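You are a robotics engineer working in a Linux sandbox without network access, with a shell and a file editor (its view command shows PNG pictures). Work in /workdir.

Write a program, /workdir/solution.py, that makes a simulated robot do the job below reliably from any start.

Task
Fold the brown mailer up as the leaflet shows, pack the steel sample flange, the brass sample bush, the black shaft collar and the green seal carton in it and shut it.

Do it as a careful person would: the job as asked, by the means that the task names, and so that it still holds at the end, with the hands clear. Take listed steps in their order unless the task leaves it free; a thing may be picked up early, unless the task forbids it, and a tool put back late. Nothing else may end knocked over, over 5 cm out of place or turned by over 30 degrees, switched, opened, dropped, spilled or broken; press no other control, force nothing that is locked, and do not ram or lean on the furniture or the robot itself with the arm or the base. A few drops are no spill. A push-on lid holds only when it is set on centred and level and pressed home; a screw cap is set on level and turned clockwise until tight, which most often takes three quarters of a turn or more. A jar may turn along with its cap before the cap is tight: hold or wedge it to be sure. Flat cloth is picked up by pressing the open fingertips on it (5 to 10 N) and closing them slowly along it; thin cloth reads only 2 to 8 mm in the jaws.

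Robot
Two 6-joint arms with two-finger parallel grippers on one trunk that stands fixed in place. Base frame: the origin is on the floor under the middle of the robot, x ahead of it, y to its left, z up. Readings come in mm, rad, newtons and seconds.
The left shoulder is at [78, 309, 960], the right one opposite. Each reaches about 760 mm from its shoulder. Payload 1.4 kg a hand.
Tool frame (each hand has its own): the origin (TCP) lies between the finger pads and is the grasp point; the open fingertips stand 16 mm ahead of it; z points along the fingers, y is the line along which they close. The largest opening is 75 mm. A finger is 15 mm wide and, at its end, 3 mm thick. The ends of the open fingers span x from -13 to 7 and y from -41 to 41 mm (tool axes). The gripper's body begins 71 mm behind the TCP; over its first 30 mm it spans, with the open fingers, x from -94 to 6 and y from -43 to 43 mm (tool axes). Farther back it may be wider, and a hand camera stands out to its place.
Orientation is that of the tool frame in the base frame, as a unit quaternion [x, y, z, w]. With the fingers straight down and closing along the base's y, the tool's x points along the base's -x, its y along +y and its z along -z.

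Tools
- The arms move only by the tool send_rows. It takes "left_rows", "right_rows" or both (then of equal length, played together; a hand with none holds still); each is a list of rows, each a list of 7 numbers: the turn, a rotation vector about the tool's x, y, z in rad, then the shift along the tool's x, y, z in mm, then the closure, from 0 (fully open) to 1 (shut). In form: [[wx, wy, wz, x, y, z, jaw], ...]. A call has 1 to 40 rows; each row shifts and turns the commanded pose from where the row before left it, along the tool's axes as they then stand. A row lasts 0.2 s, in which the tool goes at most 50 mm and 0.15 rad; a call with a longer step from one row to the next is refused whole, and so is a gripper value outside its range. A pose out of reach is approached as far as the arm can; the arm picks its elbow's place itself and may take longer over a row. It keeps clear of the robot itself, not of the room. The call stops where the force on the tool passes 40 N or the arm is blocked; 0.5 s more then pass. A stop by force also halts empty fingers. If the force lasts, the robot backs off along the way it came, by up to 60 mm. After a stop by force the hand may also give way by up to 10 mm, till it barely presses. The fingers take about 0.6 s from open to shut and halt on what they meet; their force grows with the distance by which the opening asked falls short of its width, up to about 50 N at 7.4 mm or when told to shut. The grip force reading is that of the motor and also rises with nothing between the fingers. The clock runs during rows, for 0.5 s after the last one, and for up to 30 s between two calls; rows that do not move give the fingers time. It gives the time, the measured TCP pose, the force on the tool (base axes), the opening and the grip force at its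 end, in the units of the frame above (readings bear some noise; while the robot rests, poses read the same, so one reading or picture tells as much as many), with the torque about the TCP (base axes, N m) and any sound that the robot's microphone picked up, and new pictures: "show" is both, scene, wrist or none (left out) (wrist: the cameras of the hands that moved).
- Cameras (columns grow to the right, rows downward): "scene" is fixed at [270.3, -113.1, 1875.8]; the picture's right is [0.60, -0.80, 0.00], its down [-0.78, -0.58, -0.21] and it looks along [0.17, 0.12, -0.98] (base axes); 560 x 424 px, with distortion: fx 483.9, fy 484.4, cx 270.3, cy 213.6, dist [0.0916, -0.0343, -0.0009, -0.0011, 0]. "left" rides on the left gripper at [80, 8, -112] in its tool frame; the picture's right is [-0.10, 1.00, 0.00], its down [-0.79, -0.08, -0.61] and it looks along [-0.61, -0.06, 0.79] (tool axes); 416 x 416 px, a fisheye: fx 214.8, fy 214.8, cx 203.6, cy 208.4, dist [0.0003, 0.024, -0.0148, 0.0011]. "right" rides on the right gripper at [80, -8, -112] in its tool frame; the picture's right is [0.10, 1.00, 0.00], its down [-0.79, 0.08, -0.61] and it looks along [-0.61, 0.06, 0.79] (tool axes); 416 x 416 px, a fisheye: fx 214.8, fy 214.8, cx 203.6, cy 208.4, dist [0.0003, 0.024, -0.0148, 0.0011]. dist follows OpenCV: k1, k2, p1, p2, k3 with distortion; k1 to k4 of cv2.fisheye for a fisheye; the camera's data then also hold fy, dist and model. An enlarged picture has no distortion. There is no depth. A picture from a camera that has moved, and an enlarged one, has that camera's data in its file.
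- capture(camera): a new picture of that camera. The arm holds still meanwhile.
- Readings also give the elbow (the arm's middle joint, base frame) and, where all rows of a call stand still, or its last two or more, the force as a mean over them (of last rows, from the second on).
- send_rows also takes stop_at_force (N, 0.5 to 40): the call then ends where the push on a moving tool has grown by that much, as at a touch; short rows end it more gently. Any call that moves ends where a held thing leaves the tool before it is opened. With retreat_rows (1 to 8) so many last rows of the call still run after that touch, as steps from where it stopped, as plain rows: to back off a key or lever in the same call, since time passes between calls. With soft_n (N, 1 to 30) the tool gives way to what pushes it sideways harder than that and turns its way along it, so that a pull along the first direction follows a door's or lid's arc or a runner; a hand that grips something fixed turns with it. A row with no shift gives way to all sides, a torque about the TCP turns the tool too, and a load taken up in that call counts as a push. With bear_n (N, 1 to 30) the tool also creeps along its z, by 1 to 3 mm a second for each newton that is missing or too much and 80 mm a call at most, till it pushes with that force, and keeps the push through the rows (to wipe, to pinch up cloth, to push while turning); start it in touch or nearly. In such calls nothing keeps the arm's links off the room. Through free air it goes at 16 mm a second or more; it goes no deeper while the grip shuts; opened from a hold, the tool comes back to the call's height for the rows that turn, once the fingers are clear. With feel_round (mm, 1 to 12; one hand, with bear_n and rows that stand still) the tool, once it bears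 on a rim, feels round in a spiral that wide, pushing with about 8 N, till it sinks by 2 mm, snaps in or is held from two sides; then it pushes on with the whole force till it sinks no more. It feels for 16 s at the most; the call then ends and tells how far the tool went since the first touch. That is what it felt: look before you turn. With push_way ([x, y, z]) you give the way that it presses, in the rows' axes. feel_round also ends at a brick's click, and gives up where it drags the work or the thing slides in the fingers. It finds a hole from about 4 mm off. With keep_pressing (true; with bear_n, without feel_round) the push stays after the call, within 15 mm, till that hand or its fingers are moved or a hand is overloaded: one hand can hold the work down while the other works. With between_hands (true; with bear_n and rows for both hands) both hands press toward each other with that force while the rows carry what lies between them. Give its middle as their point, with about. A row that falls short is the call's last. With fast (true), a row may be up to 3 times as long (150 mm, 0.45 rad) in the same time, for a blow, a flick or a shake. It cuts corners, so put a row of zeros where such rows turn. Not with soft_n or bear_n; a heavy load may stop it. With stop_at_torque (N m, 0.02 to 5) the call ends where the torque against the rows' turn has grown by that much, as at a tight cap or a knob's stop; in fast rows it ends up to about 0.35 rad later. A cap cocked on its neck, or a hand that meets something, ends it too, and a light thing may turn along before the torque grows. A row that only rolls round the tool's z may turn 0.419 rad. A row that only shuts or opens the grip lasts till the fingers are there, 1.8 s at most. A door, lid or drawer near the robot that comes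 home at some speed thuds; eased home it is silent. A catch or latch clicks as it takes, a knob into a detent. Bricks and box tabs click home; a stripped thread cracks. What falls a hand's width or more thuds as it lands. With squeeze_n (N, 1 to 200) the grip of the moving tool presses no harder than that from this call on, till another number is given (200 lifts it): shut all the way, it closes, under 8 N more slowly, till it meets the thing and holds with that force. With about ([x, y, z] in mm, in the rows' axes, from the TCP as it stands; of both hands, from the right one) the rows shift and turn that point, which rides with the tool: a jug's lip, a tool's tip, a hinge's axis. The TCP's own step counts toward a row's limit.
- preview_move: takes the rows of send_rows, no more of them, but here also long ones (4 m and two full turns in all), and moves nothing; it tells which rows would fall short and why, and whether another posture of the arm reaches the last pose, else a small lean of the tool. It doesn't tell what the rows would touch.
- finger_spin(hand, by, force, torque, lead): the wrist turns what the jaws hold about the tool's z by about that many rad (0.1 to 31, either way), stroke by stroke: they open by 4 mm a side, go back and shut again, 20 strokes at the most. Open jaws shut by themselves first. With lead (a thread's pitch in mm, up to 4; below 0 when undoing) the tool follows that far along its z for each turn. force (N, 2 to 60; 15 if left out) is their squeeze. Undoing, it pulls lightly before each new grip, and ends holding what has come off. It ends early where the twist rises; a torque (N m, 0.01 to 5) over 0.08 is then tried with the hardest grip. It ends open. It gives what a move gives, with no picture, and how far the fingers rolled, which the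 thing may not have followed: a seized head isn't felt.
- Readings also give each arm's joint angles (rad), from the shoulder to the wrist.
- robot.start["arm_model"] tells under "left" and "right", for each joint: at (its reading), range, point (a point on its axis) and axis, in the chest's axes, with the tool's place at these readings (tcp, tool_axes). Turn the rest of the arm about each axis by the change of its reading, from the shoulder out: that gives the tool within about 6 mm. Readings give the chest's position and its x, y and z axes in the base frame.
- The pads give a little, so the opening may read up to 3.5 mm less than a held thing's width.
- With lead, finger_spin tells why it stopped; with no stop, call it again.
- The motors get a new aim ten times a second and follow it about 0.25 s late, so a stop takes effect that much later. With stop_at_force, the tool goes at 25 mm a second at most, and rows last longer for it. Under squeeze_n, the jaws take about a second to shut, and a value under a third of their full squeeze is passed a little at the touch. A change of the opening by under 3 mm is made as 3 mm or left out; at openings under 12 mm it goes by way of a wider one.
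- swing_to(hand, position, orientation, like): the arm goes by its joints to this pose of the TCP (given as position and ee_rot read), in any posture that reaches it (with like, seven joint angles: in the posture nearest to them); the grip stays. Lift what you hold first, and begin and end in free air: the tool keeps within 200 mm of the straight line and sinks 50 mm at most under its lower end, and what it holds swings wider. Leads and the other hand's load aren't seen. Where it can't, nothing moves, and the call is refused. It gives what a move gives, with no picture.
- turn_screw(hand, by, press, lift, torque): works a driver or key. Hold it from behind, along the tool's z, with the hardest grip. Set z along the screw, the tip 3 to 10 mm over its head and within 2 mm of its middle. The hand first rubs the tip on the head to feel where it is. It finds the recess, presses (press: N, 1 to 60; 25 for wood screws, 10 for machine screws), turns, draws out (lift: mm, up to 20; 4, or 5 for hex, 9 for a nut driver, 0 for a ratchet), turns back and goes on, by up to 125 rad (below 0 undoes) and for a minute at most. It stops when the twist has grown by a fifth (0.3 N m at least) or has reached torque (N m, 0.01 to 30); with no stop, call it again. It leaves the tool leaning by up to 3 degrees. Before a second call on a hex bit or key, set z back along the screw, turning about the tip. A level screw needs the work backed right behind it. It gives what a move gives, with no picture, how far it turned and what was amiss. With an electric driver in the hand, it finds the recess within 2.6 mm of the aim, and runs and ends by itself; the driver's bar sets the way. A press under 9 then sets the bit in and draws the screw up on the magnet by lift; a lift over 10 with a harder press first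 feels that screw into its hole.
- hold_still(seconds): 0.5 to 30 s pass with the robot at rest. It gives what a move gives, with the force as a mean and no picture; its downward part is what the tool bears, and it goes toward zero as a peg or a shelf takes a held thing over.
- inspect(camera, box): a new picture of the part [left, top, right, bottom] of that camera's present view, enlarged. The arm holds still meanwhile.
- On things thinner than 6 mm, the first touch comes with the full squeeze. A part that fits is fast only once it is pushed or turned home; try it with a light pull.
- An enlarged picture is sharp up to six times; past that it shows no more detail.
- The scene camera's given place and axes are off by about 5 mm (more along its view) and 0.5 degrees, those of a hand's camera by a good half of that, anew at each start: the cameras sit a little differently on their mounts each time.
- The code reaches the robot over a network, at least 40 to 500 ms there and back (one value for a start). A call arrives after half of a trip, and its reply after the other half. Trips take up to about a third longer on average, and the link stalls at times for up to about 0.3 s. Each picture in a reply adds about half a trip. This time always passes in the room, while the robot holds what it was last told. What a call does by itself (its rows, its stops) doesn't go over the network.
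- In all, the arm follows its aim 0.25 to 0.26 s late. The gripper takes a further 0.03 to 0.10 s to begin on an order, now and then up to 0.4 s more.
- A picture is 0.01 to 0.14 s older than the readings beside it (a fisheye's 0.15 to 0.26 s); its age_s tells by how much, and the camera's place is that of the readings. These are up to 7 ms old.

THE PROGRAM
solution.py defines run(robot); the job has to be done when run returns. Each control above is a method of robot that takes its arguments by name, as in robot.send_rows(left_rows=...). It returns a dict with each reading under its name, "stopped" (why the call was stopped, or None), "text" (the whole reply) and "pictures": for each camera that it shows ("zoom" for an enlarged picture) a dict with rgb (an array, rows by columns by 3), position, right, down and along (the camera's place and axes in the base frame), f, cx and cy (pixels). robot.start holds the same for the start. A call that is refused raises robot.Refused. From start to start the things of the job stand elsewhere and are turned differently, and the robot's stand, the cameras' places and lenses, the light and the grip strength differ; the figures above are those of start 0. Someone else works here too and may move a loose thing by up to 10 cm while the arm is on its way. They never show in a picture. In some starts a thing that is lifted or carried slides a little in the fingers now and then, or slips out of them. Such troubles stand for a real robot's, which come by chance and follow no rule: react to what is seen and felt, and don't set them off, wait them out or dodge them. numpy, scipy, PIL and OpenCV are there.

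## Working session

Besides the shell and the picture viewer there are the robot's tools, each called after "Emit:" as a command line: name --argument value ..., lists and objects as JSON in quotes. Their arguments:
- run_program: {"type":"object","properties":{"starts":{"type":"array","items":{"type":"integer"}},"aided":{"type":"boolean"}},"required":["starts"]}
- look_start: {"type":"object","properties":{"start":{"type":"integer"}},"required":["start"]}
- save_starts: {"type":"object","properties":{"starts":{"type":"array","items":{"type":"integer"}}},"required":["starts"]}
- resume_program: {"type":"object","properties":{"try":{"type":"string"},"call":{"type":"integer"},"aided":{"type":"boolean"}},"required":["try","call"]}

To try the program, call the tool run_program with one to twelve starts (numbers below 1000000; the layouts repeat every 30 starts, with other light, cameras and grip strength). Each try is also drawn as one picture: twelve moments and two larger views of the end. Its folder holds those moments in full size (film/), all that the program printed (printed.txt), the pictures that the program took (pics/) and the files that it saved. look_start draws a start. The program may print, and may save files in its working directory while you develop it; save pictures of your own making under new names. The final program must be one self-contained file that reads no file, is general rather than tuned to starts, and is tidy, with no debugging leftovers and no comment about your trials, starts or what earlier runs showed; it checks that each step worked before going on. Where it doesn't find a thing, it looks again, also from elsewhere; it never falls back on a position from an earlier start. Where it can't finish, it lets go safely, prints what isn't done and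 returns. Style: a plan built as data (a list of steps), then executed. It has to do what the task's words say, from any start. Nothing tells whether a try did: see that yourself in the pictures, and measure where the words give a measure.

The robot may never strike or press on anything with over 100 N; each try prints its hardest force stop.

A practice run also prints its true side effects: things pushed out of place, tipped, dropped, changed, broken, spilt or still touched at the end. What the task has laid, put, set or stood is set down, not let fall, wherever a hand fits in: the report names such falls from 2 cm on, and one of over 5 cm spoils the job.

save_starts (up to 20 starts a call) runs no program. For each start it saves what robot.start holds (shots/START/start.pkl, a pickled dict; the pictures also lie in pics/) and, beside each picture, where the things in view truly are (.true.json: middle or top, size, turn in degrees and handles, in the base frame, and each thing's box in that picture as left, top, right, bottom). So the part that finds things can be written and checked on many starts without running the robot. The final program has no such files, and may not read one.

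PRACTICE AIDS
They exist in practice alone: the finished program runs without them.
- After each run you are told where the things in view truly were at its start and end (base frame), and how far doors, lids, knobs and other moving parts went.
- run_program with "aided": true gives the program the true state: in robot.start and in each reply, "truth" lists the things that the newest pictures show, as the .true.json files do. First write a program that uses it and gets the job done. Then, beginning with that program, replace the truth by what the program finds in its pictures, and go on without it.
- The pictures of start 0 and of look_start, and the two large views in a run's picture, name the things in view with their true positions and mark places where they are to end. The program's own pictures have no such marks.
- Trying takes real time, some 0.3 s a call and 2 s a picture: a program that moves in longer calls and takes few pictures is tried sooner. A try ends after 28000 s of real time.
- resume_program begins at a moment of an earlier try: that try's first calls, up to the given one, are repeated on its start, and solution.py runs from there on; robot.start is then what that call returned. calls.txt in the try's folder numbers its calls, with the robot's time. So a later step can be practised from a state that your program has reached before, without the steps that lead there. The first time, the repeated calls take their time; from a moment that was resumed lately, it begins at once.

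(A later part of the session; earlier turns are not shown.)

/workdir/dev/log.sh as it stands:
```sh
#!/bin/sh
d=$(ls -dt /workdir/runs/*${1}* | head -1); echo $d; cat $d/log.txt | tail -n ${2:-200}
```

```bash
cd /workdir && cat dev/ops.py dev/ops2.py
```

```text
WORLD=MF((0,0),0)
def ramp(p,F0,F1,n,off=TIP): return [W(p,F=A(F0)+(A(F1)-A(F0))*t,off=off) for t in np.arange(1,n+1)/n]
def locate(b,expect):
    b.M=expect if DRY else true_mf(b.r.get('truth') or b.robot.capture(camera='scene')['truth']);return b.M
def drag(b,goal,yaw,N=10):
    M=b.M;C=A(0,45,0);c0=M.P(*C);c1=MF(goal,yaw).P(*C);y0=M.yaw
    n=int(np.ceil(abs(yaw-y0)/50))
    for k in range(n):
        M=b.M;a0=M.yaw;a1=a0+(yaw-a0)/(n-k);p0=M.P(*C);p1=p0+(c1-p0)/(n-k)
        go={h:[] for h in b.arm};up={};pre={}
        for h,sg in(('left',1),('right',-1)):
            R=pose2(WORLD,12,-sg*20,180)
            P=[p0+(p1-p0)*t+rot(Z_,(a1-a0)*(t-.5))@A(0,sg*100,3) for t in np.linspace(0,1,7)]
            pre[h]=[W(P[0]+Z_*70,R,1),W(P[0]+Z_*12)]
            go[h]=[W(P[0],step=6),W(P[0],F=-Z_*N)]+[W(q,F=unit(q-p)*N*.65*min(1,np.linalg.norm(q-p)/3)-Z_*N,step=10) for p,q in zip(P,P[1:])]+[W(P[-1],F=-Z_*N)]
        b.go(**pre);b.go(**go,quiet=False,hold=1)
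        b.go(**{h:[W(a.tip(),F=-Z_*2),W(a.tip()+Z_*50)] for h,a in b.arm.items()})
        M=locate(b,MF(p1-rot(Z_,a1)@C,a1));say('   want',(p1-rot(Z_,a1)@C)[:2],a1,'got',M.o[:2],M.yaw)
def press(b,h,p,R,N=14):
    b.go(**{h:[W(p+Z_*80,R,1),W(p+Z_*14)]})
    b.go(**{h:[W(p+Z_*3),W(p+Z_*3,F=-Z_*N)]},step=8,quiet=False)
def other(h): return 'left' if h=='right' else 'right'
def edge_lift(b,h,edge,d,R,L,top,bend,push=14,gap=7):
    a=b.arm[h];off=finger(R,-d,0);p=edge-d*gap;o=b.arm[other(h)].aim
    brace=lambda k:W(o.p,F=A(0,0,o.F[2])-d*k*.5)
    g=lambda w,k=0,quiet=True,**kw:b.go(**{h:w,other(h):brace(k)},quiet=quiet or h,**kw)
    b.go(**{h:[W(p+Z_*60,R,0,off=off),W(p+Z_*14,off=off)]})
    b.go(**{h:[W(p,off=off),W(p,F=-Z_*2,off=off)]},step=8)
    p=a.tip()+d*(gap+3)
    g(ramp(p,d*3-Z_*3,d*push-Z_*3,4,off),push,quiet=False,hold=1,step=3)
    p=a.tip();arc=[]
    for th in np.linspace(0,top,6)[1:]:
        t=-Z_*sind(th)+d*cosd(th);n=Z_*cosd(th)+d*sind(th)
        arc.append(W(p+d*L*(1-cosd(th))+Z_*L*sind(th),F=t*push+n*bend*min(1,th/15),off=off))
    g(arc,push,step=8,quiet=False)
    p=a.tip()
    g([W(p,off=off),W(p-d*15,off=off),W(p-d*15+Z_*25,off=off)],step=10,quiet=False)
TCP=A(0,0,0);ZF=A(sind(25),-cosd(25),0)
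def held(M,name,pt,z,x,jaw=None,F=(0,0,0),back=0,**ang):
    R,t=folded(ang)[name];Rt=M.R@R@frame(z,x)
    return W(M.P(R@A(*pt,1.5)+t)-Rt[:,2]*back,Rt,jaw,F,TCP,**ang)
def jaw_for(mm): return 1-mm/75
def flap_lift(b,top=28,push=7.5,gap=7):
    M=b.M;h='left';a=b.L;d=M.V(0,-1,0);R=pose2(M,5,-10,180);off=finger(R,-d,0);e0=M.P(0,260.5,0);p=e0-d*gap;o=b.R.aim
    g=lambda w,k=0,quiet=True,**kw:b.go(left=w,right=W(o.p,F=A(0,0,o.F[2])-d*k*.4),quiet=quiet or h,**kw)
    b.go(left=[W(p+Z_*60,R,0,off=off),W(p+Z_*14,off=off)])
    b.go(left=[W(p,off=off),W(p,F=-Z_*2,off=off)],step=8,quiet=False)
    p=a.tip()+d*(gap+3)
    g(ramp(p,d*3-Z_*3,d*push-Z_*2,3,off),push,quiet=False,hold=1,step=3)
    sh=a.tip()-e0;arc=[]
    for th in np.linspace(0,top,9)[1:]:
        k=min(1,th/15);ang=dict(bw=th,lid=14*k,flap=6*k);q=on('flap',(0,260.5,0),**ang);t=unit(A(0,51.5,1.5)-q)
        arc.append(W(M.P(q)+sh,F=M.V(t*push+np.cross(t,X_)*1.9*k),off=off,**ang))
    g(arc[:4],push,step=12,quiet=False);g(arc[4:],push,step=12,quiet=False)
    p=a.tip()
    g([W(p,off=off),W(p-d*70+Z_*10,off=off,bw=top-15,lid=0,flap=0)],step=20,quiet=False)
def flap_grip(b):
    M=b.M;R=held(M,'flap',(0,240),ZF,-X_,flap=35).R;off=finger(R,-Z_,0);bw=b.ang.get('bw',13)+.72*b.ang.get('lid',0)
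    b.go(left=[W(M.P(0,300,90),R,0,off=off),W(M.P(0,290,12),off=off),W(M.P(0,228,14),off=off)],step=20,quiet=False)
    w=held(M,'flap',(0,240),ZF,-X_,.75,bw=bw+5,lid=0,flap=15)
    b.go(left=w,step=10,quiet=False);b.go(left=W(jaw=1,off=TCP),hold=2,quiet=False)
    return bw+5
def back_up(b,a0,top=95):
    M=b.M
    def at(a,lid,T=3): return held(M,'flap',(0,240),ZF,-X_,F=M.V(0,cosd(a),sind(a))*T+M.V(0,-sind(a),cosd(a))*lid*.25,bw=a,lid=lid,flap=np.interp(a,[20,60],[15,-8]))
    for t in (45,70,top):
        b.go(left=[at(a,10) for a in np.linspace(a0,t,5)[1:]],quiet=False,hold=1,step=20);a0=t
    b.go(left=held(M,'flap',(0,240),ZF,-X_,bw=top-15,lid=0,flap=0),quiet=False,hold=1,step=20)
    return top-15
def front_up(b,bw,tilt=40,U=40,tops=(70,90,103)):
    M=b.M
    b.go(right=[W(b.R.tip()),W(b.R.tip()+M.V(0,-30,50)),W(M.P(U,-170,170))])
    Ms=[M.turned(X_,-t,(0,51.5,0)) for t in np.linspace(0,tilt,5)[1:]]
    b.go(left=[held(m,'flap',(0,240),ZF,-X_,bw=bw) for m in Ms],quiet=False,step=20)
    g=lambda m,a,jaw,**k:held(m,'fw',(U,-85),Y_,-X_,jaw,fw=a,**k)
    b.go(right=[g(Ms[-1],0,.2,back=70),g(Ms[-1],0,.2)],step=20,quiet=False)
    b.go(right=g(Ms[-1],0,1),hold=2,quiet=False)
    b.go(left=W(jaw=.5,off=TCP),hold=1);b.go(left=[held(Ms[-1],'flap',(0,240),ZF,-X_,bw=bw,back=60),W(M.P(0,260,230))])
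    b.go(right=[g(m,tilt-t,1,F=-Z_*5*(1-t/tilt)) for m,t in zip(Ms[-2::-1]+[M],np.linspace(tilt,0,5)[1:])],step=10,quiet=False);a0=tilt
    for t in tops:
        b.go(right=[g(M,a,1,F=-Z_*6) for a in np.linspace(a0,t,4)[1:]],quiet=False,hold=1);a0=t
    b.go(right=g(M,a0-15,1,F=-Z_*2),quiet=False)
    b.go(right=g(M,a0-15,.7),hold=2,quiet=False)
    b.go(right=g(M,a0-15,.7,back=70),quiet=False)
KC=4.5/180
def crease(length,a): return KC*length*np.where(a<13,a,.4*a+7.8)
def give(a,n):
    """mm per newton of the tip along n"""
    p,R,J,_=a.kin.fk(a.qd,True);t=J[:3].T@n+J[3:].T@np.cross(R@a.aim.off,n);return (t*t/KP).sum()/1000
FLEX=.3
def sweep(b,h,chunks,brace=.5,bias=0,settle=2,step=12,tol=2.5):
    """chunks of (W, push direction, newtons); the push is corrected by the lag seen after each chunk"""
    a=b.arm[h];o=b.arm[other(h)].aim
    for i,c in enumerate(chunks+[chunks[-1][-1:]]*settle):
        ws=[W(w.p+n*FLEX*max(f+bias,0),w.R,w.jaw,w.F+n*max(f+bias,0),w.off,**w.ang) for w,n,f in c]
        go={h:ws}
        if brace: go[other(h)]=[W(o.p,F=A(*(-brace*w.F[:2]),o.F[2]),off=o.off) for w in ws]
        b.go(**go,step=step,quiet=h)
        if DRY:
            if i>=len(chunks)-1: break
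            continue
        n=c[-1][1];lag=(ws[-1].p-a.tip())@n;bias+=np.clip(.7*lag/give(a,n),-3,3)
        say('      lag %.1f model %.1f bias %.1f'%(lag,c[-1][2],bias))
        if i>=len(chunks)-1 and lag<tol: break
    return bias
def cut(pts,n): return [pts[i:i+n] for i in range(0,len(pts),n)]
def touch_edge(b,h,edge,d,R,push,gap=7):
    a=b.arm[h];off=finger(R,-d,0);p=edge-d*gap;o=b.arm[other(h)].aim
    b.go(**{h:[W(p+Z_*60,R,0,off=off),W(p+Z_*14,off=off)]})
    b.go(**{h:[W(p,off=off),W(p,F=-Z_*2,off=off)]},step=8)
    p=a.tip()+d*(gap+3)
    b.go(**{h:ramp(p,d*3-Z_*3,d*push-Z_*2,3,off),other(h):W(o.p,F=A(0,0,o.F[2])-d*push*.5)},quiet=h,hold=1,step=3)
    return off,a.tip()-edge
def front_wall(b,U=25,top=142):
    M=b.M;P=9
    press(b,'left',M.P(U,32,0),pose2(M,10,-38,180),18)
    off,sh=touch_edge(b,'right',M.P(U,-109,0),M.V(0,1,0),pose2(M,5,10,180),P)
    nrm=lambda a:M.V(0,sind(a),cosd(a))
    sweep(b,'right',cut([(W(M.P(on('fw',(U,-109,0),fw=a))+M.R@rot(-X_,a)@M.R.T@sh,F=nrm(a+90)*P,off=off,fw=a),nrm(a),1.5+crease(180,a)/45) for a in np.arange(8,73,8)],3),settle=1,step=8)
    p=b.R.tip();o=b.L.aim
    b.go(right=[W(p,off=off),W(p+M.V(0,-45,10),off=off,fw=35)],left=W(o.p,F=A(0,0,o.F[2])),quiet='right')
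    a0=b.ang.get('fw',35);R=lambda a:pose2(M,10,np.interp(a,[90,160],[55,45]),180)
    at=lambda a,r=42:M.P(on('fw',(U,-51.5-r,-2.5),fw=a))
    b.go(right=[W(M.P(U,-150,50),R(0),1),W(M.P(U,-125,14)),W(at(25))],step=20,quiet=False)
    sweep(b,'right',cut([(W(at(a),R(a),fw=a),nrm(a),crease(180,a)/42*np.clip((a-35)/45,0,1)) for a in np.linspace(35,top,12)],4),settle=1)
    b.go(right=W(b.R.tip(),F=M.V(0,4,-15)),left=[W(b.L.tip()),W(b.L.tip()+Z_*50)],quiet='right')
def back_wall(b,U=10,top=142):
    M=b.M;P=6.5;e=M.P(U,260.5,0)
    b.go(left=W(M.P(U,200,80)))
    off,sh=touch_edge(b,'left',e,M.V(0,-1,0),pose2(M,5,-10,180),P);arc=[]
    for th in np.linspace(0,26,9)[1:]:
        k=min(1,th/15);ang=dict(bw=th,lid=14*k,flap=6*k);q=on('flap',(U,260.5,0),**ang);t=unit(A(U,51.5,1.5)-q)
        arc.append((W(M.P(q)+sh,F=M.V(t*P),off=off,**ang),M.V(np.cross(t,X_)),1.2*k))
    sweep(b,'left',cut(arc,4),settle=0)
    p=b.L.tip();b.go(left=[W(p,off=off),W(p+M.V(0,70,10),off=off,bw=0,lid=14,flap=0)],step=20,quiet=False)
    R=lambda a:pose2(M,12,np.interp(a,[100,150],[-55,-40]),180)
    pol=lambda a,r:M.P(U,51.5+r*cosd(a),1.5+r*sind(a));nrm=lambda a:M.V(0,-sind(a),cosd(a))
    b.go(left=[W(M.P(U,300,70),R(0),1),W(M.P(U,285,12)),W(pol(3,174))],step=20,quiet=False)
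    sweep(b,'left',cut([(W(pol(a,176),R(0),bw=a*.72,lid=a*.38),nrm(a),crease(180,a*.72)/176) for a in np.arange(14,113,14)],4),settle=0,step=25)
    b.go(left=[W(pol(a,180),bw=42,lid=18) for a in (95,75,55,35)]+[W(pol(22,190)),W(M.P(U,130,26))],step=25,quiet=False)
    at=lambda a:M.P(on('bw',(U,51.5+44,-2.5),bw=a))
    sweep(b,'left',cut([(W(at(a),R(a),bw=a,lid=np.interp(a,[100,145],[18,-25])),nrm(a),crease(180,a)/44*np.clip((a-35)/45,0,1)) for a in np.linspace(40,top,12)],4),settle=1)
    back_set(b)
def back_set(b,U=10,secs=30):
    M=b.M;nrm=lambda a:M.V(0,-sind(a),cosd(a));at=lambda a:M.P(on('bw',(U,51.5+44,-2.5),bw=a))
    b.go(left=W(at(149),F=M.V(0,-6,-16),bw=146,lid=-10),quiet=False,hold=2)
    if not DRY: b.r=b.robot.hold_still(seconds=secs);b.tell('left')
    b.go(left=[W(at(a),F=nrm(a)*(a-80)/14,bw=a) for a in (130,110,90)]+[W(at(65),bw=80,lid=0),W(M.P(U,200,90))],step=15,quiet=False)
    at=lambda a,r=42:M.P(on('fw',(25,-51.5-r,-2.5),fw=a))
    b.go(right=[W(at(a),F=M.V(0,sind(a),cosd(a))*(a-80)/14,fw=a) for a in(130,110,90)]+[W(at(65),fw=80),W(M.P(25,-170,80))],step=15,quiet=False)
HAND={1:'right',-1:'left'}
def wall_grip(M,s,jaw=None,U=53,lean=28,**k):
    return held(M,'fw',(s*U,-51.5-34),(-s*sind(lean),cosd(lean),0),(s,0,0),jaw,fw=88,**k)
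def take_front(b,s):
    M=b.M;h=HAND[s]
    b.go(**{h:[wall_grip(M.moved(0,0,30),s,.6,back=50),wall_grip(M,s,.6,back=50)]});b.go(**{h:wall_grip(M,s,.6)},step=15)
    b.go(**{h:wall_grip(M,s,1)},hold=2,quiet=False)
def bear(b,s,N=14):
    h=HAND[s];a=b.arm[h];w=a.aim;b.go(**{h:W(w.p if DRY else A(*a.tip()[:2],w.p[2]),F=-Z_*N,off=w.off)},quiet=False)
def leave(b,s,out=150):
    h=HAND[s];a=b.arm[h];w=a.aim;b.go(**{h:[W(w.p,off=w.off),W(w.p,jaw=.65,off=w.off)]},hold=2)
    b.go(**{h:[W(w.p-w.R[:,2]*75,off=w.off),W(b.M.P(s*(out+40),-40,110),off=w.off)]},quiet=False)
def turn(b,s,goal,yaw):
    M=b.M;h=HAND[s]
    b.go(**{h:[wall_grip(MF(M.o[:2]+(A(goal)-M.o[:2])*t,M.yaw+(yaw-M.yaw)*t),s) for t in np.linspace(0,1,10)[1:]]},quiet=False,hold=1)
    locate(b,MF(goal,yaw))
def ear(b,s,back,top=148,r=28):
    M=b.M;h=HAND[s];g=1 if back else -1;wall='bw' if back else 'fw';name='rl'[s<0]+wall[0]+'e';wa=b.ang.get(wall,80) if back else 88
    def R(e):
        tu,tv,cam=[np.interp(e,[-8,25,50,75,100,125,150],x) for x in([50,59,59,55,44,35,27],[-16,-19,1,31,48,49,50],[-82,-76,-90,-98,-91,-90,-88])] if back else (50,0,0)
        return pose2(M,-s*tu,tv,90-s*(90-cam))
    def at(e,out=0): return M.P(on(name,(s*(90+r),g*(51.5+np.interp(e,[90,148],[20,13])),-3.5-out),**{wall:wa,name:e}))
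    def nrm(e): return M.V(folded({wall:wa,name:e})[name][0][:,2])
    p=at(-10,12)
    b.go(**{h:[W(p+M.V(s*55,4*g,35),R(-8),1),W(p+M.V(s*30,4*g,5)),W(p)]},step=20,quiet=False)
    sweep(b,h,cut([(W(at(e),R(e),**{name:e}),nrm(e),.7*crease(52,e)/r) for e in np.linspace(0,top,12)],4),brace=0,settle=1)
    b.go(**{h:[W(at(e),F=nrm(e)*(e-80)/45,**{name:e}) for e in (130,110)]+[W(at(88,6),**{name:85}),W(at(88,30)+M.V(0,-g*12,22))]},step=15,quiet=False)
def side(b,s):
    M=b.M;h=HAND[s];o=other(h);n='rl'[s<0];a=b.arm[h];w=b.arm[o].aim
    def chain(out,top,r=40,off=-3.5,v=0):
        ang={n+'o':out,n+'t':top/2,n+'i':top/2}
        return M.P(on(n+'i',(s*(158.1+r),v,off),**ang)),M.V(folded(ang)[n+'i'][0][:,2]),ang
    R=pose2(M,-s*50,0,90-90*s);T=M.R@rot(Y_,-s*8)@M.R.T;c=M.P(-s*93,0,0)
    b.go(**{o:W(c+T@(w.p-c),T@w.R,off=w.off),h:[W(M.P(s*250,0,60),R,1)]},quiet=False)
    b.go(**{h:[W(M.P(s*240,0,12)),W(M.P(s*192,0,12))]},step=20,quiet=False)
    b.go(**{o:[W(w.p,w.R,off=w.off),W(w.p,F=w.F,off=w.off)]},quiet=False)
    pts=[]
    for out,top in((12,8),(25,16),(40,26),(55,36),(70,46),(82,54),(90,62),(90,80)):
        p,nr,ang=chain(out,top,37);pts.append((W(p,**ang),nr,crease(105,out)/95))
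    sweep(b,h,cut(pts,4),brace=0,settle=0,step=18)
    b.go(**{h:[W(chain(out,top,37)[0]) for out,top in((70,55),(50,40),(30,25))]+[W(M.P(s*230,0,70),**chain(46,32)[2])]},quiet=False,step=20)
def roll(b,s,V=-12):
    M=b.M;h=HAND[s];n='rl'[s<0];a=b.arm[h]
    def chain(out,top,inner,r):
        ang={n+'o':out,n+'t':top,n+'i':inner};T=folded(ang)[n+'i'][0]
        return M.P(on(n+'i',(s*(158.1+r),V,-2),**ang)),M.V(T[:,2]),M.V(s*T[:,0]),ang
    Rj=lambda t:pose2(M,-s*t,22,270);pts=[];inn=M.V(-s,0,0)
    b.go(**{h:[W(M.P(s*200,V,125),Rj(20),0,off=finger(Rj(20),inn,0)),W(M.P(s*163,V,74),off=finger(Rj(20),inn,0))]},quiet=False)
    for out,top,inner,gap,t in((46,24,2,75,20),(62,28,4,75,22),(78,38,8,75,25),(90,48,12,75,28),(90,60,24,75,32),(90,68,36,70,35),(90,72,43,66,36),(90,75,48,62,36)):
        p,nr,al,ang=chain(out,top,inner,32);j=jaw_for(gap);f=crease(97,top)/38*min(1,(top-24)/15)
        pts.append((W(p,Rj(t),j,F=al*f*.6*(inner>20),off=finger(Rj(t),inn,j),**ang),nr,f))
    sweep(b,h,cut(pts,2),brace=0,settle=0,step=12)
    w=a.aim;j=jaw_for(45)
    b.go(**{h:W(w.p,jaw=j,F=w.F,off=finger(w.R,inn,j))},quiet=False)
    p=a.tip(finger(w.R,-inn,j))
    for gap,t,top,inner in((38,29,80,56),(30,20,85,66),(21,10,88,78),(14,3,88,86),(9,0,90,90)):
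        j=jaw_for(gap);b.go(**{h:W(p,Rj(t),j,F=-Z_*4,off=finger(Rj(t),-inn,j),**chain(90,top,inner,0)[3])},quiet=False,hold=1)
def wing_grip(M,s,bw,lid=0,jaw=None,F=(0,0,0),back=0):
    R=pose2(M,-s*50,-min(15,90-bw-lid),90-90*s)
    return W(M.P(on('lid',(s*113,166,1.5),bw=bw,lid=lid))-R[:,2]*back,R,jaw,F,TCP,bw=bw,lid=lid)
def prop(b,s):
    M=b.M;h=HAND[s];bw=b.ang.get('bw',70)
    b.go(**{h:[wing_grip(M,s,bw,0,.1,back=55),wing_grip(M,s,bw,0,.1)]},quiet=False,step=20)
    b.go(**{h:wing_grip(M,s,bw,0,1)},hold=2,quiet=False)
    b.go(**{h:[wing_grip(M,s,a,l,1,F=M.V(0,-f,-N)) for a,l,f,N in((bw,0,0,8),(80,-3,1,10),(91,-8,2,12))]},hold=2,quiet=False,step=10)
def closeup(b,h,P,w=45):
    p=b.shot(h);c=project(p,P);r=b.robot.inspect(camera=h,box=[int(c[0]-w),int(c[1]-w),int(c[0]+w),int(c[1]+w)]);return r['pictures']['zoom']
```

Emit:
resume_program --try "040_start14" --call 87 --aided true

```text
start 14: the program ran to its end; ended at 235 s after 8 calls; force stops 0; side effects: sample box left dust is still touched; sample box lid is still touched; picture: runs/041_start14/film.png
truly, at the start (base frame, mm): brown mailer middle [414.0, -15.0, 721.0], turned -84.0 degrees; steel sample flange middle [363.0, 288.0, 729.0], turned -167.0 degrees; brown mailer inside top [418.0, -15.0, 723.0], turned -84.0 degrees; brass sample bush middle [500.0, 265.0, 730.0], turned 93.0 degrees; black shaft collar middle [505.0, -233.0, 729.0], turned 64.0 degrees; green seal carton middle [566.0, -346.0, 729.0], turned -19.0 degrees; brown mailer left front ear middle [324.0, 89.0, 721.0], turned to -0.0 degrees (shut 90.0, open 0.0); brown mailer left outer wall middle [402.0, 107.0, 721.0], turned to -0.0 degrees (shut 90.0, open 0.0); brown mailer left wall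 top middle [398.0, 139.0, 721.0], turned to -0.0 degrees (shut 90.0, open 0.0); brown mailer left inner wall middle [395.0, 170.0, 721.0], turned to -0.0 degrees (shut 90.0, open 0.0); brown mailer front wall middle [334.0, -23.0, 721.0], turned to 0.0 degrees (shut 90.0, open 0.0); brown mailer left back ear middle [481.0, 105.0, 721.0], turned to 0.0 degrees (shut 90.0, open 0.0); brown mailer back wall middle [494.0, -7.0, 721.0], turned to -0.0 degrees (shut 90.0, open 0.0); brown mailer right front ear middle [347.0, -135.0, 721.0], turned to -0.0 degrees (shut 90.0, open 0.0); brown mailer left lid wing middle [563.0, 104.0, 721.0], turned to 0.0 degrees (shut 90.0, open 0.0); brown mailer right outer wall middle [427.0, -137.0, 721.0], turned to -0.0 degrees (shut 90.0, open 0.0)
truly, at the end (base frame, mm): brown mailer middle [404.0, -4.0, 722.0], turned -91.0 degrees; steel sample flange middle [363.0, 288.0, 729.0], turned -167.0 degrees; brown mailer inside top [408.0, -4.0, 723.0], turned -91.0 degrees; brass sample bush middle [500.0, 265.0, 730.0], turned 93.0 degrees; black shaft collar middle [519.0, -245.0, 729.0], turned 49.0 degrees; green seal carton middle [566.0, -346.0, 729.0], turned -19.0 degrees; brown mailer left lid wing middle [456.0, 98.0, 830.0], turned to 0.2 degrees (shut 90.0, open 0.0); brown mailer right front ear middle [372.0, -94.0, 750.0], turned to 89.4 degrees (shut 90.0, open 0.0); brown mailer right inner wall middle [402.0, -90.0, 753.0], turned to 99.2 degrees (shut 90.0, open 0.0); brown mailer right outer wall middle [402.0, -97.0, 751.0], turned to 89.6 degrees (shut 90.0, open 0.0); brown mailer right wall top middle [402.0, -94.0, 780.0], turned to 80.0 degrees (shut 90.0, open 0.0); brown mailer left back ear middle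 [460.0, 107.0, 749.0], turned to -9.6 degrees (shut 90.0, open 0.0); brown mailer front wall middle [351.0, -3.0, 750.0], turned to 88.4 degrees (shut 90.0, open 0.0); brown mailer right lid wing middle [454.0, -108.0, 830.0], turned to -1.4 degrees (shut 90.0, open 0.0); brown mailer back wall middle [455.0, -5.0, 751.0], turned to 91.0 degrees (shut 90.0, open 0.0); brown mailer lid middle [455.0, -5.0, 829.0], turned to -1.7 degrees (shut 90.0, open 0.0)
truly, parts that move: brown mailer left front ear turns from 90 (shut) to 0 (open) degrees: -0 at the start, -0 to -0 on the way, -0 at the end; brown mailer left outer wall turns from 90 (shut) to 0 (open) degrees: -0 at the start, -0 to -0 on the way, -0 at the end; brown mailer left wall top turns from 90 (shut) to 0 (open) degrees: -0 at the start, -0 to -0 on the way, -0 at the end; brown mailer left inner wall turns from 90 (shut) to 0 (open) degrees: -0 at the start, -0 to -0 on the way, -0 at the end; brown mailer front wall turns from 90 (shut) to 0 (open) degrees: 0 at the start, 0 to 88.4 on the way, 88.4 at the end; brown mailer left back ear turns from 90 (shut) to 0 (open) degrees: 0 at the start, -9.6 to 0 on the way, -9.6 at the end; brown mailer back wall turns from 90 (shut) to 0 (open) degrees: -0 at the start, -0 to 91.3 on the way, 91 at the end; brown mailer right front ear turns from 90 (shut) to 0 (open) degrees: -0 at the start, -0 to 89.6 on the way, 89.4 at the end
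```

```bash
cd /workdir && sh dev/log.sh | grep -v lag; ls runs | tail -3
```

```text
/workdir/runs/041_start14
t221 r tip 90,-8,25 e -0,0,1 F -1,-2,-3 op9 ri=112 rfe=90 ro=90 rt=68 lbe=-10 fw=86 bw=91 @404,-4,-91
    grip 8.3 9.2
t223 r tip 91,-10,24 e -0,-1,0 F 1,-0,2 op9 ri=112 rfe=90 ro=90 rt=68 lbe=-10 fw=86 bw=91 @403,-4,-91
    grip 8.3 9.2
t225 r tip 92,-12,23 e 1,-3,-1 F 1,-2,8 op9 ri=110 rfe=90 ro=90 rt=70 lbe=-10 fw=86 lid=-2 bw=91 @403,-3,-91
    grip 8.4 9.2
   !! heard: click
t227 r tip 92,-14,21 e 1,-5,-3 F -1,1,12 op9 rfe=90 ri=100 ro=90 rt=80 lbe=-10 fw=88 bw=91 @403,-3,-91
    grip 9.4 9.2
t229 r tip 90,-12,18 e -2,2,-3 F -1,2,5 op10 rfe=90 ri=100 ro=90 rt=80 lbe=-10 fw=88 bw=91 @403,-4,-91
    grip 5.6 9.8
t231 r tip 89,-11,18 e -0,1,-0 F 2,-2,4 op10 rfe=90 ri=100 ro=90 rt=80 lbe=-10 fw=88 bw=91 @403,-4,-91
    grip 4.3 9.6
t233 r tip 88,-11,19 e -1,1,2 F 1,-2,1 op14 rfe=89 ri=99 ro=90 rt=80 lbe=-10 fw=88 bw=91 @403,-4,-91
    grip 0.1 13.6
t235 r tip 87,-11,21 e -1,-0,2 F 1,0,-1 op38 rfe=89 ri=99 ro=90 rt=80 lbe=-10 fw=88 bw=91 @404,-4,-91
    grip 0.1 37.6
039_start14
040_start14
041_start14
```

```bash
cd /workdir; ls runs/041_start14 runs/041_start14/film; cat dev/t22.py dev/t21.py dev/t20.py dev/t17.py; cat dev/dry.py dev/fit.py
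```

```text
runs/041_start14:
calls.txt
film
film.png
log.pkl
log.txt
printed.txt
solution.py
states.pkl

runs/041_start14/film:
00_207s.png
01_207s.png
02_219s.png
03_219s.png
04_219s.png
05_219s.png
06_231s.png
07_231s.png
08_231s.png
09_231s.png
10_235s.png
11_235s.png
def run(robot):
    b=Bot(robot,'039');a=b.R
    M=locate(b,b.M);p=M.P(89.8,-10,21)
    g=lambda w,**k:b.go(right=w,quiet=False,hold=2,step=6,**k);R=lambda t:pose2(M,-t,22,270)
    g(W(p+M.V(-8,0,0),R(0),jaw_for(26)))
    g(W(p+M.V(-4,0,0),R(2),jaw_for(18)))
    g(W(p+M.V(-2,0,0),R(4),jaw_for(14)))
    g(W(p,R(4),jaw_for(9)))
    g(W(p,R(0),1));closeup(b,'right',M.P(90,-40,58),35)
    g([W(p),W(p,jaw=.5)])
def run(robot):
    b=Bot(robot,'033');a=b.R
    if DRY:
        b.M=M=MF((402,-5),-89);b.ang=dict(fw=85,bw=68,lid=0,rfe=84,rbe=75,ro=45,rt=24,ri=0);b.go(left=wall_grip(M,-1,1,F=-Z_*14),right=W(M.P(229,0,70),pose2(M,-50,0,0),1));print('---')
    M=locate(b,b.M)
    leave(b,-1);M=locate(b,b.M);prop(b,-1);b.zoom(M.P(0,30,30),200);b.tell('left');M=locate(b,b.M)
    roll(b,1);closeup(b,'right',M.P(90,-40,58),35)
    b.go(right=[W(a.aim.p,off=a.aim.off),W(a.aim.p+M.V(8,0,0),jaw=.5,off=a.aim.off)],hold=2,quiet=False)
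def run(robot):
    b=Bot(robot,'036');a=b.R
    M=locate(b,b.M);closeup(b,'right',M.P(90,-40,58),35)
    p=a.tip();g=lambda w,**k:b.go(right=w,quiet=False,hold=3,step=6,**k)
    g([W(p),W(p,jaw=jaw_for(16))]);closeup(b,'right',M.P(90,-40,58),35)
    p=M.P(87,-5,10)
    g(W(p,jaw=jaw_for(16),F=-Z_*3));closeup(b,'right',M.P(90,-40,58),35)
    g(W(a.tip(),pose2(M,6,22,270),jaw=jaw_for(13),F=-Z_*3))
    g(W(a.tip(),pose2(M,8,22,270),jaw=jaw_for(9),F=-Z_*3));closeup(b,'right',M.P(90,-40,58),35)
    g(W(a.tip(),pose2(M,8,22,270),jaw=1,F=-Z_*12));closeup(b,'right',M.P(90,-40,58),35)
    g([W(a.tip()),W(a.tip(),jaw=.5)]);closeup(b,'right',M.P(90,-40,58),35)
def run(robot):
    b=Bot(robot,'028')
    if DRY:
        b.M=M=MF((409,-43),0);b.ang=dict(fw=143,bw=138,lid=3);b.go(left=W(M.P(10,22,33),pose2(M,12,-44,180),1),right=W(M.P(25,-15,26),pose2(M,10,47,180),1));print('---')
    back_set(b);M=locate(b,MF((409,-19),0))
    if DRY: b.ang.update(lid=-2,bw=85,fw=86,rbe=-10)
    b.go(left=[W(M.P(-155,170,150),pose2(M,10,-20,110)),W(M.P(-155,0,150),pose2(M,10,-20,110)),W(M.P(-110,-55,130),pose2(M,15,-10,130))],right=W(A(400,-330,830),pose2(WORLD,0,30,240)))
    take_front(b,-1);turn(b,-1,(398 if DRY else 383,0),-90);bear(b,-1);locate(b,b.M)
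    ear(b,1,True);ear(b,1,False);locate(b,b.M)
    if b.ang['rbe']<60: return
    side(b,1);b.shot('right')
    b.go(right=[W(b.R.aim.p),W(b.R.aim.p,jaw=.5)],hold=2,quiet=False);b.shot('right')
# dry.py script [start] : kinematic dry run; prints guard margin, hand-hand gap, table/box clearance, joint margin per call
import sys,json
sys.path.insert(0,'/workdir/dev')
for f in('lib','box','bot','ops','ops2'): exec(open(f'/workdir/dev/{f}.py').read())
import geo
from scipy.spatial import cKDTree
def seg(a,b,n=12): return a+np.linspace(0,1,n)[:,None]*(b-a)
RAD=np.r_[[60]*12,[47]*12,[47]*12]
def links(P): return np.vstack([seg(P[2],P[3]),seg(P[3],P[4]),seg(P[4],P[5])])
def guard(Pa,Pb): return (np.linalg.norm(links(Pa)[:,None]-links(Pb)[None],axis=2)-RAD[:,None]-RAD[None]).min()
_H={}
def cloud(h,jaw):
    k=(h,round(jaw,1))
    if k not in _H: _H[k]=np.vstack(list(geo.hand(h,k[1]).values())+[geo.cyl((-44,0,-135),(-44,0,-200),38)])
    return _H[k]
def panel_gap(P,ang,skip=()):
    """P in mailer frame -> {panel: clearance to its faces}"""
    o={}
    for n,(R,t) in folded(ang).items():
        if n in skip: continue
        Q=(P-t)@R;poly=A(PANELS[n][3]);lo,hi=poly.min(0),poly.max(0)
        Q=Q[(np.abs(Q[:,2])<45)&(Q[:,:2]>lo-40).all(1)&(Q[:,:2]<hi+40).all(1)]
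        if not len(Q): continue
        e=np.roll(poly,-1,0)-poly;r=Q[:,None,:2]-poly[None]
        s=np.clip((r*e).sum(2)/(e*e).sum(1),0,1);d=np.linalg.norm(r-s[...,None]*e,axis=2).min(1)
        c=e[:,0]*r[...,1]-e[:,1]*r[...,0];ins=(c>=0).all(1)|(c<=0).all(1)
        o[n]=np.hypot(np.where(ins,0,d),Q[:,2]-1.5).min()-1.5
    return o
class Fake:
    Refused=Exception
    def __init__(s,n):
        s.start=pickle.load(open(f'/workdir/shots/{n}/start.pkl','rb'))
        s.start['truth']=json.load(open(f'/workdir/shots/{n}/pics/000_scene.true.json'))['things']
    def hold_still(s,**k): return s.start
DRY=True
def _send(s,cmds,hold=0,**kw):
    g=hh=tb=jm=bx=999;pg={}
    for i in range(len(next(iter(cmds.values())))):
        for h,c in cmds.items():
            a=s.arm[h];a.cmd=c[i][:2];a.jaw=c[i][2];a.q=c[i][3];a.p,a.R=a.kin.fk(a.q)
            jm=min(jm,a.kin.margin(a.q).min())
        P={};C={}
        for h,a in s.arm.items():
            qc=a.kin.ik(*a.cmd,a.q)[0];P[h]=a.kin.fk(qc,True)[3];C[h]=a.p+cloud(h,a.jaw)@a.R.T
            if h in cmds:
                cc=a.cmd[0]+cloud(h,a.jaw)@a.cmd[1].T;bx=min(bx,cc[:,0].min(),P[h][3,0]-10)
                body=cloud(h,a.jaw)[:,2]<2;tb=min(tb,C[h][body,2].min()-720)
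            ang=dict(s.ang)
            for c in cmds.values(): ang.update(c[i][4])
            if s.M:
                for n,d in panel_gap(s.M.inv(C[h][cloud(h,a.jaw)[:,2]<2]),ang).items(): pg[h[0]+'.'+n]=min(pg.get(h[0]+'.'+n,99),d)
        g=min(g,guard(P['left'],P['right']));hh=min(hh,cKDTree(C['left'][::3]).query(C['right'][::3],distance_upper_bound=99)[0].min(),99)
    print('  %s guard %.0f hands %.0f table %.0f minx %.0f joint %.2f'%('+'.join(h[0] for h in cmds),g,hh,tb,bx,jm),' '.join('%s:%.0f'%x for x in pg.items() if x[1]<7),'  <<<<' if g<12 or hh<10 or bx<185 or jm<.1 else '')
closeup=lambda *a:0;Bot.send=_send;Bot.tell=lambda s,h:0;Bot.shot=lambda s,h:0;Bot.zoom=lambda s,*a:0
if __name__=='__main__':
    exec(open(sys.argv[1]).read())
    run(Fake(int(sys.argv[2]) if len(sys.argv)>2 else 14))
# helper: clearance of a hand pose against the box
import sys
sys.argv=['x'];__name__='fit'
exec(open('/workdir/dev/dry.py').read())
B=Bot(Fake(14));M=MF((398,0),-90)
def gaps(h,p,R,jaw,ang,off=TIP,zmax=2,M=M):
    a=B.arm[h];q,e=a.kin.ik(p-R@off,R,a.kin.q0);c=cloud(h,jaw);C=p-R@off+c[c[:,2]<zmax]@R.T
    g=panel_gap(M.inv(C),ang);g['table']=C[:,2].min()-720;g['j']=a.kin.margin(q).min()*100-e*10;g['x']=min(C[:,0].min(),a.kin.fk(q,True)[3][3,0])-180
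    return g
def show(g,n=14): return ' '.join('%s:%.0f'%x for x in sorted(g.items(),key=lambda x:x[1]) if x[1]<n)
def holder(w,h='left'):
    a=B.arm[h];p=w.p-w.R@w.off;q=a.kin.ik(p,w.R,a.kin.q0)[0];return cKDTree(p+cloud(h,1)[::2]@w.R.T),a.kin.fk(q,True)[3]
def gaps2(h,p,R,jaw,ang,H=None,off=TIP,zmax=2):
    a=B.arm[h];q,e=a.kin.ik(p-R@off,R,a.kin.q0);c=cloud(h,jaw)[::2];C=p-R@off+c[c[:,2]<zmax]@R.T;P=a.kin.fk(q,True)[3]
    g=panel_gap(M.inv(C),ang);g['table']=C[:,2].min()-720;g['j']=a.kin.margin(q).min()*100-e*10;g['x']=min(C[:,0].min(),P[3,0])-180
    if H: g['hand']=H[0].query(C,distance_upper_bound=60)[0].min();g['guard']=guard(P,H[1])-30
    return g
```

View /workdir/runs/041_start14/film.png

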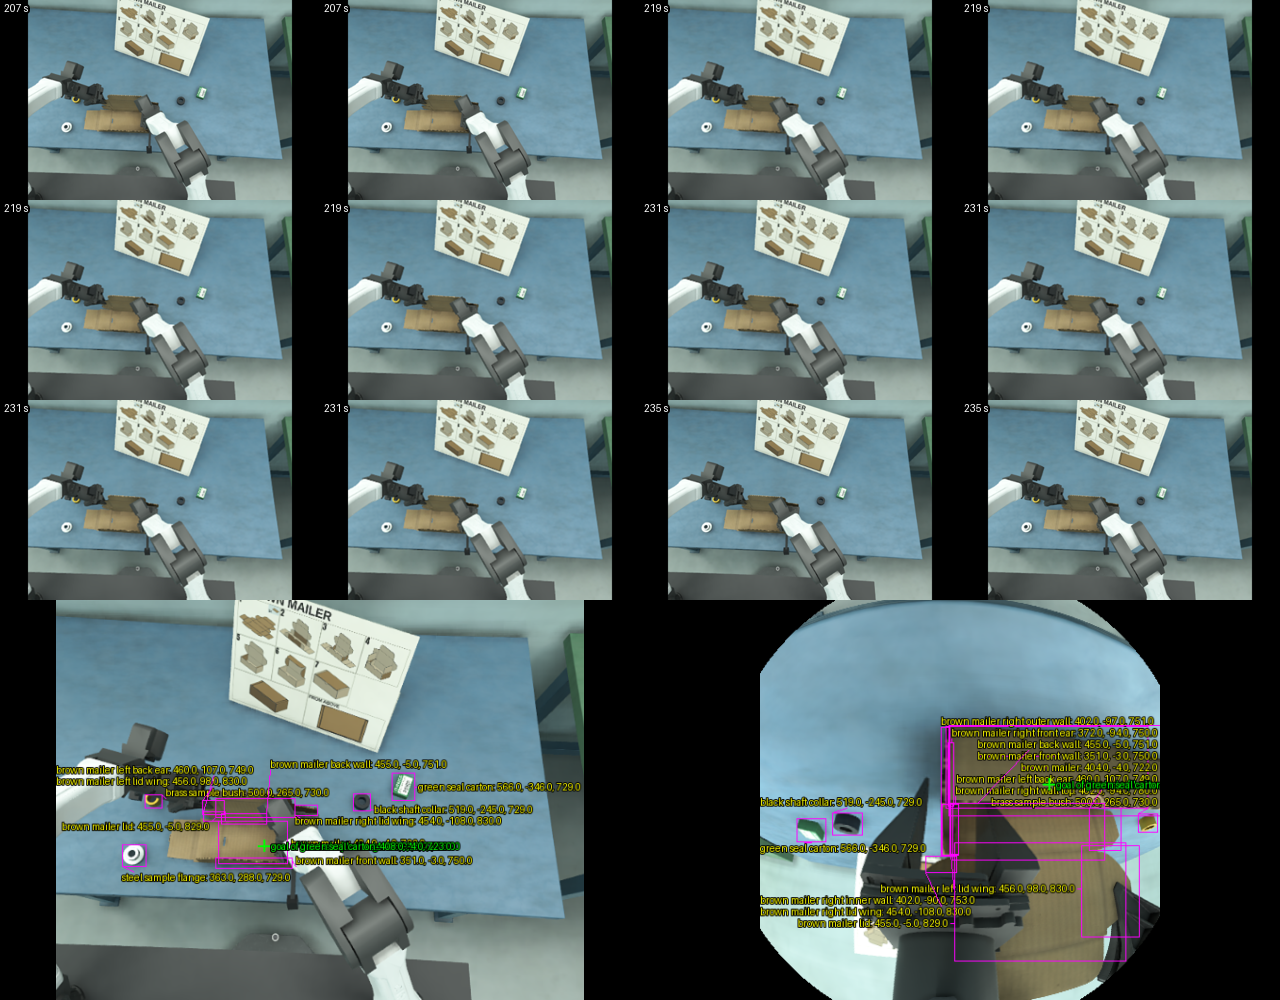

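```bash
cd /workdir && sh dev/log.sh 039 60 | grep -v "lag" | cut -c1-150; sh dev/log.sh 040 | cut -c1-150; tail -3 runs/041_start14/calls.txt | cut -c1-100; cat dev/geo.py | head -40
```

```text
/workdir/runs/039_start14
t182 l tip -191,-37,113 e -1,3,3 F -0,0,-1 op26 rt=24 ro=45 lbe=-10 rfe=84 rbe=74 @400,-4,-89
t185 l tip -112,92,114 e 1,1,5 F 0,-4,1 op68 lbe=-10 rt=24 bw=70 ro=45 @400,-4,-89
t186 l tip -112,88,113 e 1,-3,4 F -1,-2,3 op2 lw=-3 lbe=-10 lid=11 rt=24 bw=71 ro=44 @404,-5,-90 tilt1
t189 l tip -115,60,114 e -2,3,-2 F 0,3,10 op2 lbe=-10 rt=24 bw=88 @404,-5,-90 tilt2
t189 l tip -115,60,114 e -2,3,-2 F 0,3,10 op2 lbe=-10 rt=24 bw=88 @404,-5,-90 tilt2
t194 r tip 162,-14,75 e -1,-2,1 F 0,-1,2 op75 rt=24 lbe=-10 ro=40 rfe=84 rbe=83 @404,-5,-90 tilt2
t195 r tip 119,-14,95 e -3,-2,3 F -0,2,-1 op75 rt=24 ro=64 lbe=-10 rfe=85 rbe=87 @404,-5,-91 tilt2
t197 r tip 63,-14,82 e 1,-2,-1 F 3,-2,2 op75 rt=48 ri=8 ro=90 rfe=90 rbe=90 lbe=-10 fw=84 @402,-4,-91 tilt2
t199 r tip 52,-11,63 e -3,1,6 F 0,0,4 op70 rt=79 ro=90 rfe=90 ri=9 rbe=90 lbe=-10 fw=84 bw=88 @402,-4,-91 tilt1
t200 r tip 57,-8,47 e -1,4,1 F -1,1,3 op62 lw=-2 ro=90 rt=95 rfe=90 ri=16 rbe=90 lbe=-10 rw=-2 fw=85 bw=88 @405,-5,-89 tilt1
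t202 r tip 59,-9,46 e 1,3,-1 F -1,0,0 op46 lw=-2 rt=95 ro=90 rfe=90 ri=22 rbe=90 lbe=-10 fw=85 bw=89 @405,-6,-89 tilt1
t203 r tip 96,-6,20 e -1,-2,-0 F -1,-0,1 op38 lw=-2 rfe=90 ro=90 rt=97 ri=36 rbe=90 lbe=-10 fw=85 bw=89 @405,-5,-89 tilt1
t204 r tip 96,-9,20 e -0,-4,-1 F 1,-1,1 op28 rfe=90 ro=90 ri=53 rt=98 rbe=90 lbe=-10 fw=86 bw=89 @404,-5,-90 tilt1
t206 r tip 95,-11,20 e -2,-6,-0 F 2,-2,4 op21 rfe=89 ro=89 ri=63 rt=98 rbe=89 lbe=-10 fw=86 bw=89 @404,-5,-90 tilt1
t207 r tip 92,-11,23 e -5,-6,2 F 3,-3,8 op20 rfe=89 ri=63 ro=89 rt=98 rbe=89 lbe=-10 fw=86 bw=89 @404,-5,-90 tilt1
t208 r tip 89,-10,23 e -7,-6,2 F 4,-3,6 op20 rfe=89 ri=63 ro=89 rt=97 rbe=89 lbe=-10 fw=86 bw=89 @404,-5,-90
t211 r tip 94,-4,22 e -11,0,2 F -3,1,-1 op38 lw=-3 rfe=89 ro=89 ri=56 rt=97 rbe=89 lbe=-10 fw=86 bw=89 @407,-6,-88
/workdir/runs/040_start14
t210 r tip 82,-11,25 e -0,-1,4 F 1,-2,2 op26 rfe=89 ri=57 ro=90 rt=98 rbe=89 lbe=-10 fw=86 bw=89 @404,-5,-90 tilt1
   !! stopped in row 3 (right hand): the held thing left the tool; the commanded pose is now the measured one
t213 r tip 87,-10,25 e 1,0,4 F 2,0,2 op15 rfe=89 ri=91 ro=89 rt=78 rbe=89 lbe=-10 fw=86 bw=90 @404,-4,-90
   !! stopped in row 3 (right hand): the held thing left the tool; the commanded pose is now the measured one
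t216 r tip 87,-8,25 e -0,2,4 F 0,0,-1 op14 ri=107 rfe=89 ro=90 rt=70 rbe=90 lbe=-10 fw=86 bw=91 @405,-3,-91
t218 r tip 89,-9,24 e -1,1,3 F -4,1,0 op11 ri=108 rfe=90 ro=90 rt=70 rbe=90 lbe=-10 fw=86 bw=91 @404,-4,-91
t219 r tip 90,-10,24 e -0,-0,3 F 2,-2,2 op9 ri=112 rfe=90 ro=90 rt=68 rbe=90 lbe=-10 fw=86 bw=91 @404,-4,-91
t222 r tip 88,-9,23 e -2,1,2 F 1,-1,1 op38 rfe=89 ro=88 ri=87 rt=69 rbe=89 lbe=-10 fw=86 bw=91 @405,-4,-90
93 231.4 s send_rows
94 233.2 s send_rows
95 235.3 s send_rows
import sys,pickle,re
sys.path.insert(0,'/workdir/dev')
from lib import *
from scipy.spatial import cKDTree
def box(x,y,z,d=8):
    g=[np.linspace(a,b,max(2,int(abs(b-a)/d)+1)) for a,b in(x,y,z)]
    P=np.stack(np.meshgrid(*g,indexing='ij'),-1)
    m=np.ones(P.shape[:3],bool);m[1:-1,1:-1,1:-1]=False
    return P[m]
def cyl(a,b,r,d=8):
    a,b=A(a),A(b);z=unit(b-a);R=frame(z,X_ if abs(z[0])<.8 else Y_);o=[]
    for t in np.linspace(0,1,max(2,int(np.linalg.norm(b-a)/d)+1)):
        for rr in ([r] if 0<t<1 else [r,r*.5]):
            for p in np.linspace(0,6.283,max(4,int(6.283*rr/d)),endpoint=False): o.append(a+t*(b-a)+rr*(R[:,0]*np.cos(p)+R[:,1]*np.sin(p)))
    return np.array(o)
def fingers(jaw,d=3):
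    o=[];g=37.5*(1-jaw)
    for z in np.arange(16,-54,-d):
        x0=np.interp(-z,[-16,5,26,39,46,60],[-6,-23,-42,-62,-90,-90]);x1=np.interp(-z,[-16,10,45],[6,8,13]);t=np.interp(-z,[-16,5,20,48],[3,7,12,24])
        x2=min(x1,np.interp(-z,[-16,10,53],[6,8,13]))
        for x in np.linspace(x0,x2,max(2,int((x2-x0)/d)+1)):
            for y in(g,min(g+t,48)): o+=[(x,y,z),(x,-y,z)]
    return np.array(o)
def hand(h,jaw):
    s=1 if h=='left' else -1
    return {'fing':fingers(jaw),'body':box((-90,12),(-48,48),(-88,-53)),'motor':cyl((-44,0,-88),(-44,0,-135),30),
            'cam':box((68,92),(8*s-12,8*s+12),(-124,-100)),'stick':cyl((0,8*s,-95),(75,8*s,-115),6)}
def arm(h,K,q,jaw):
    p,R,J,P=K.fk(q,True);Wx=J[3:].T
    o={k:p+v@R.T for k,v in hand(h,jaw).items()}
    c5=p+R@A(-44,0,-166)
    o['j5']=cyl(c5-Wx[4]*40,c5+Wx[4]*40,30)
    o['l4']=cyl(P[4],P[4]+(P[3]-c5),25)
    o['j4']=cyl(P[3]-Wx[3]*35,P[3]+Wx[3]*35,30)
    o['fore']=cyl(P[2],P[3],32,12)
    return o
def gap(a,b):
    best=(1e9,)
    for k,u in a.items():
        T=cKDTree(u)
```

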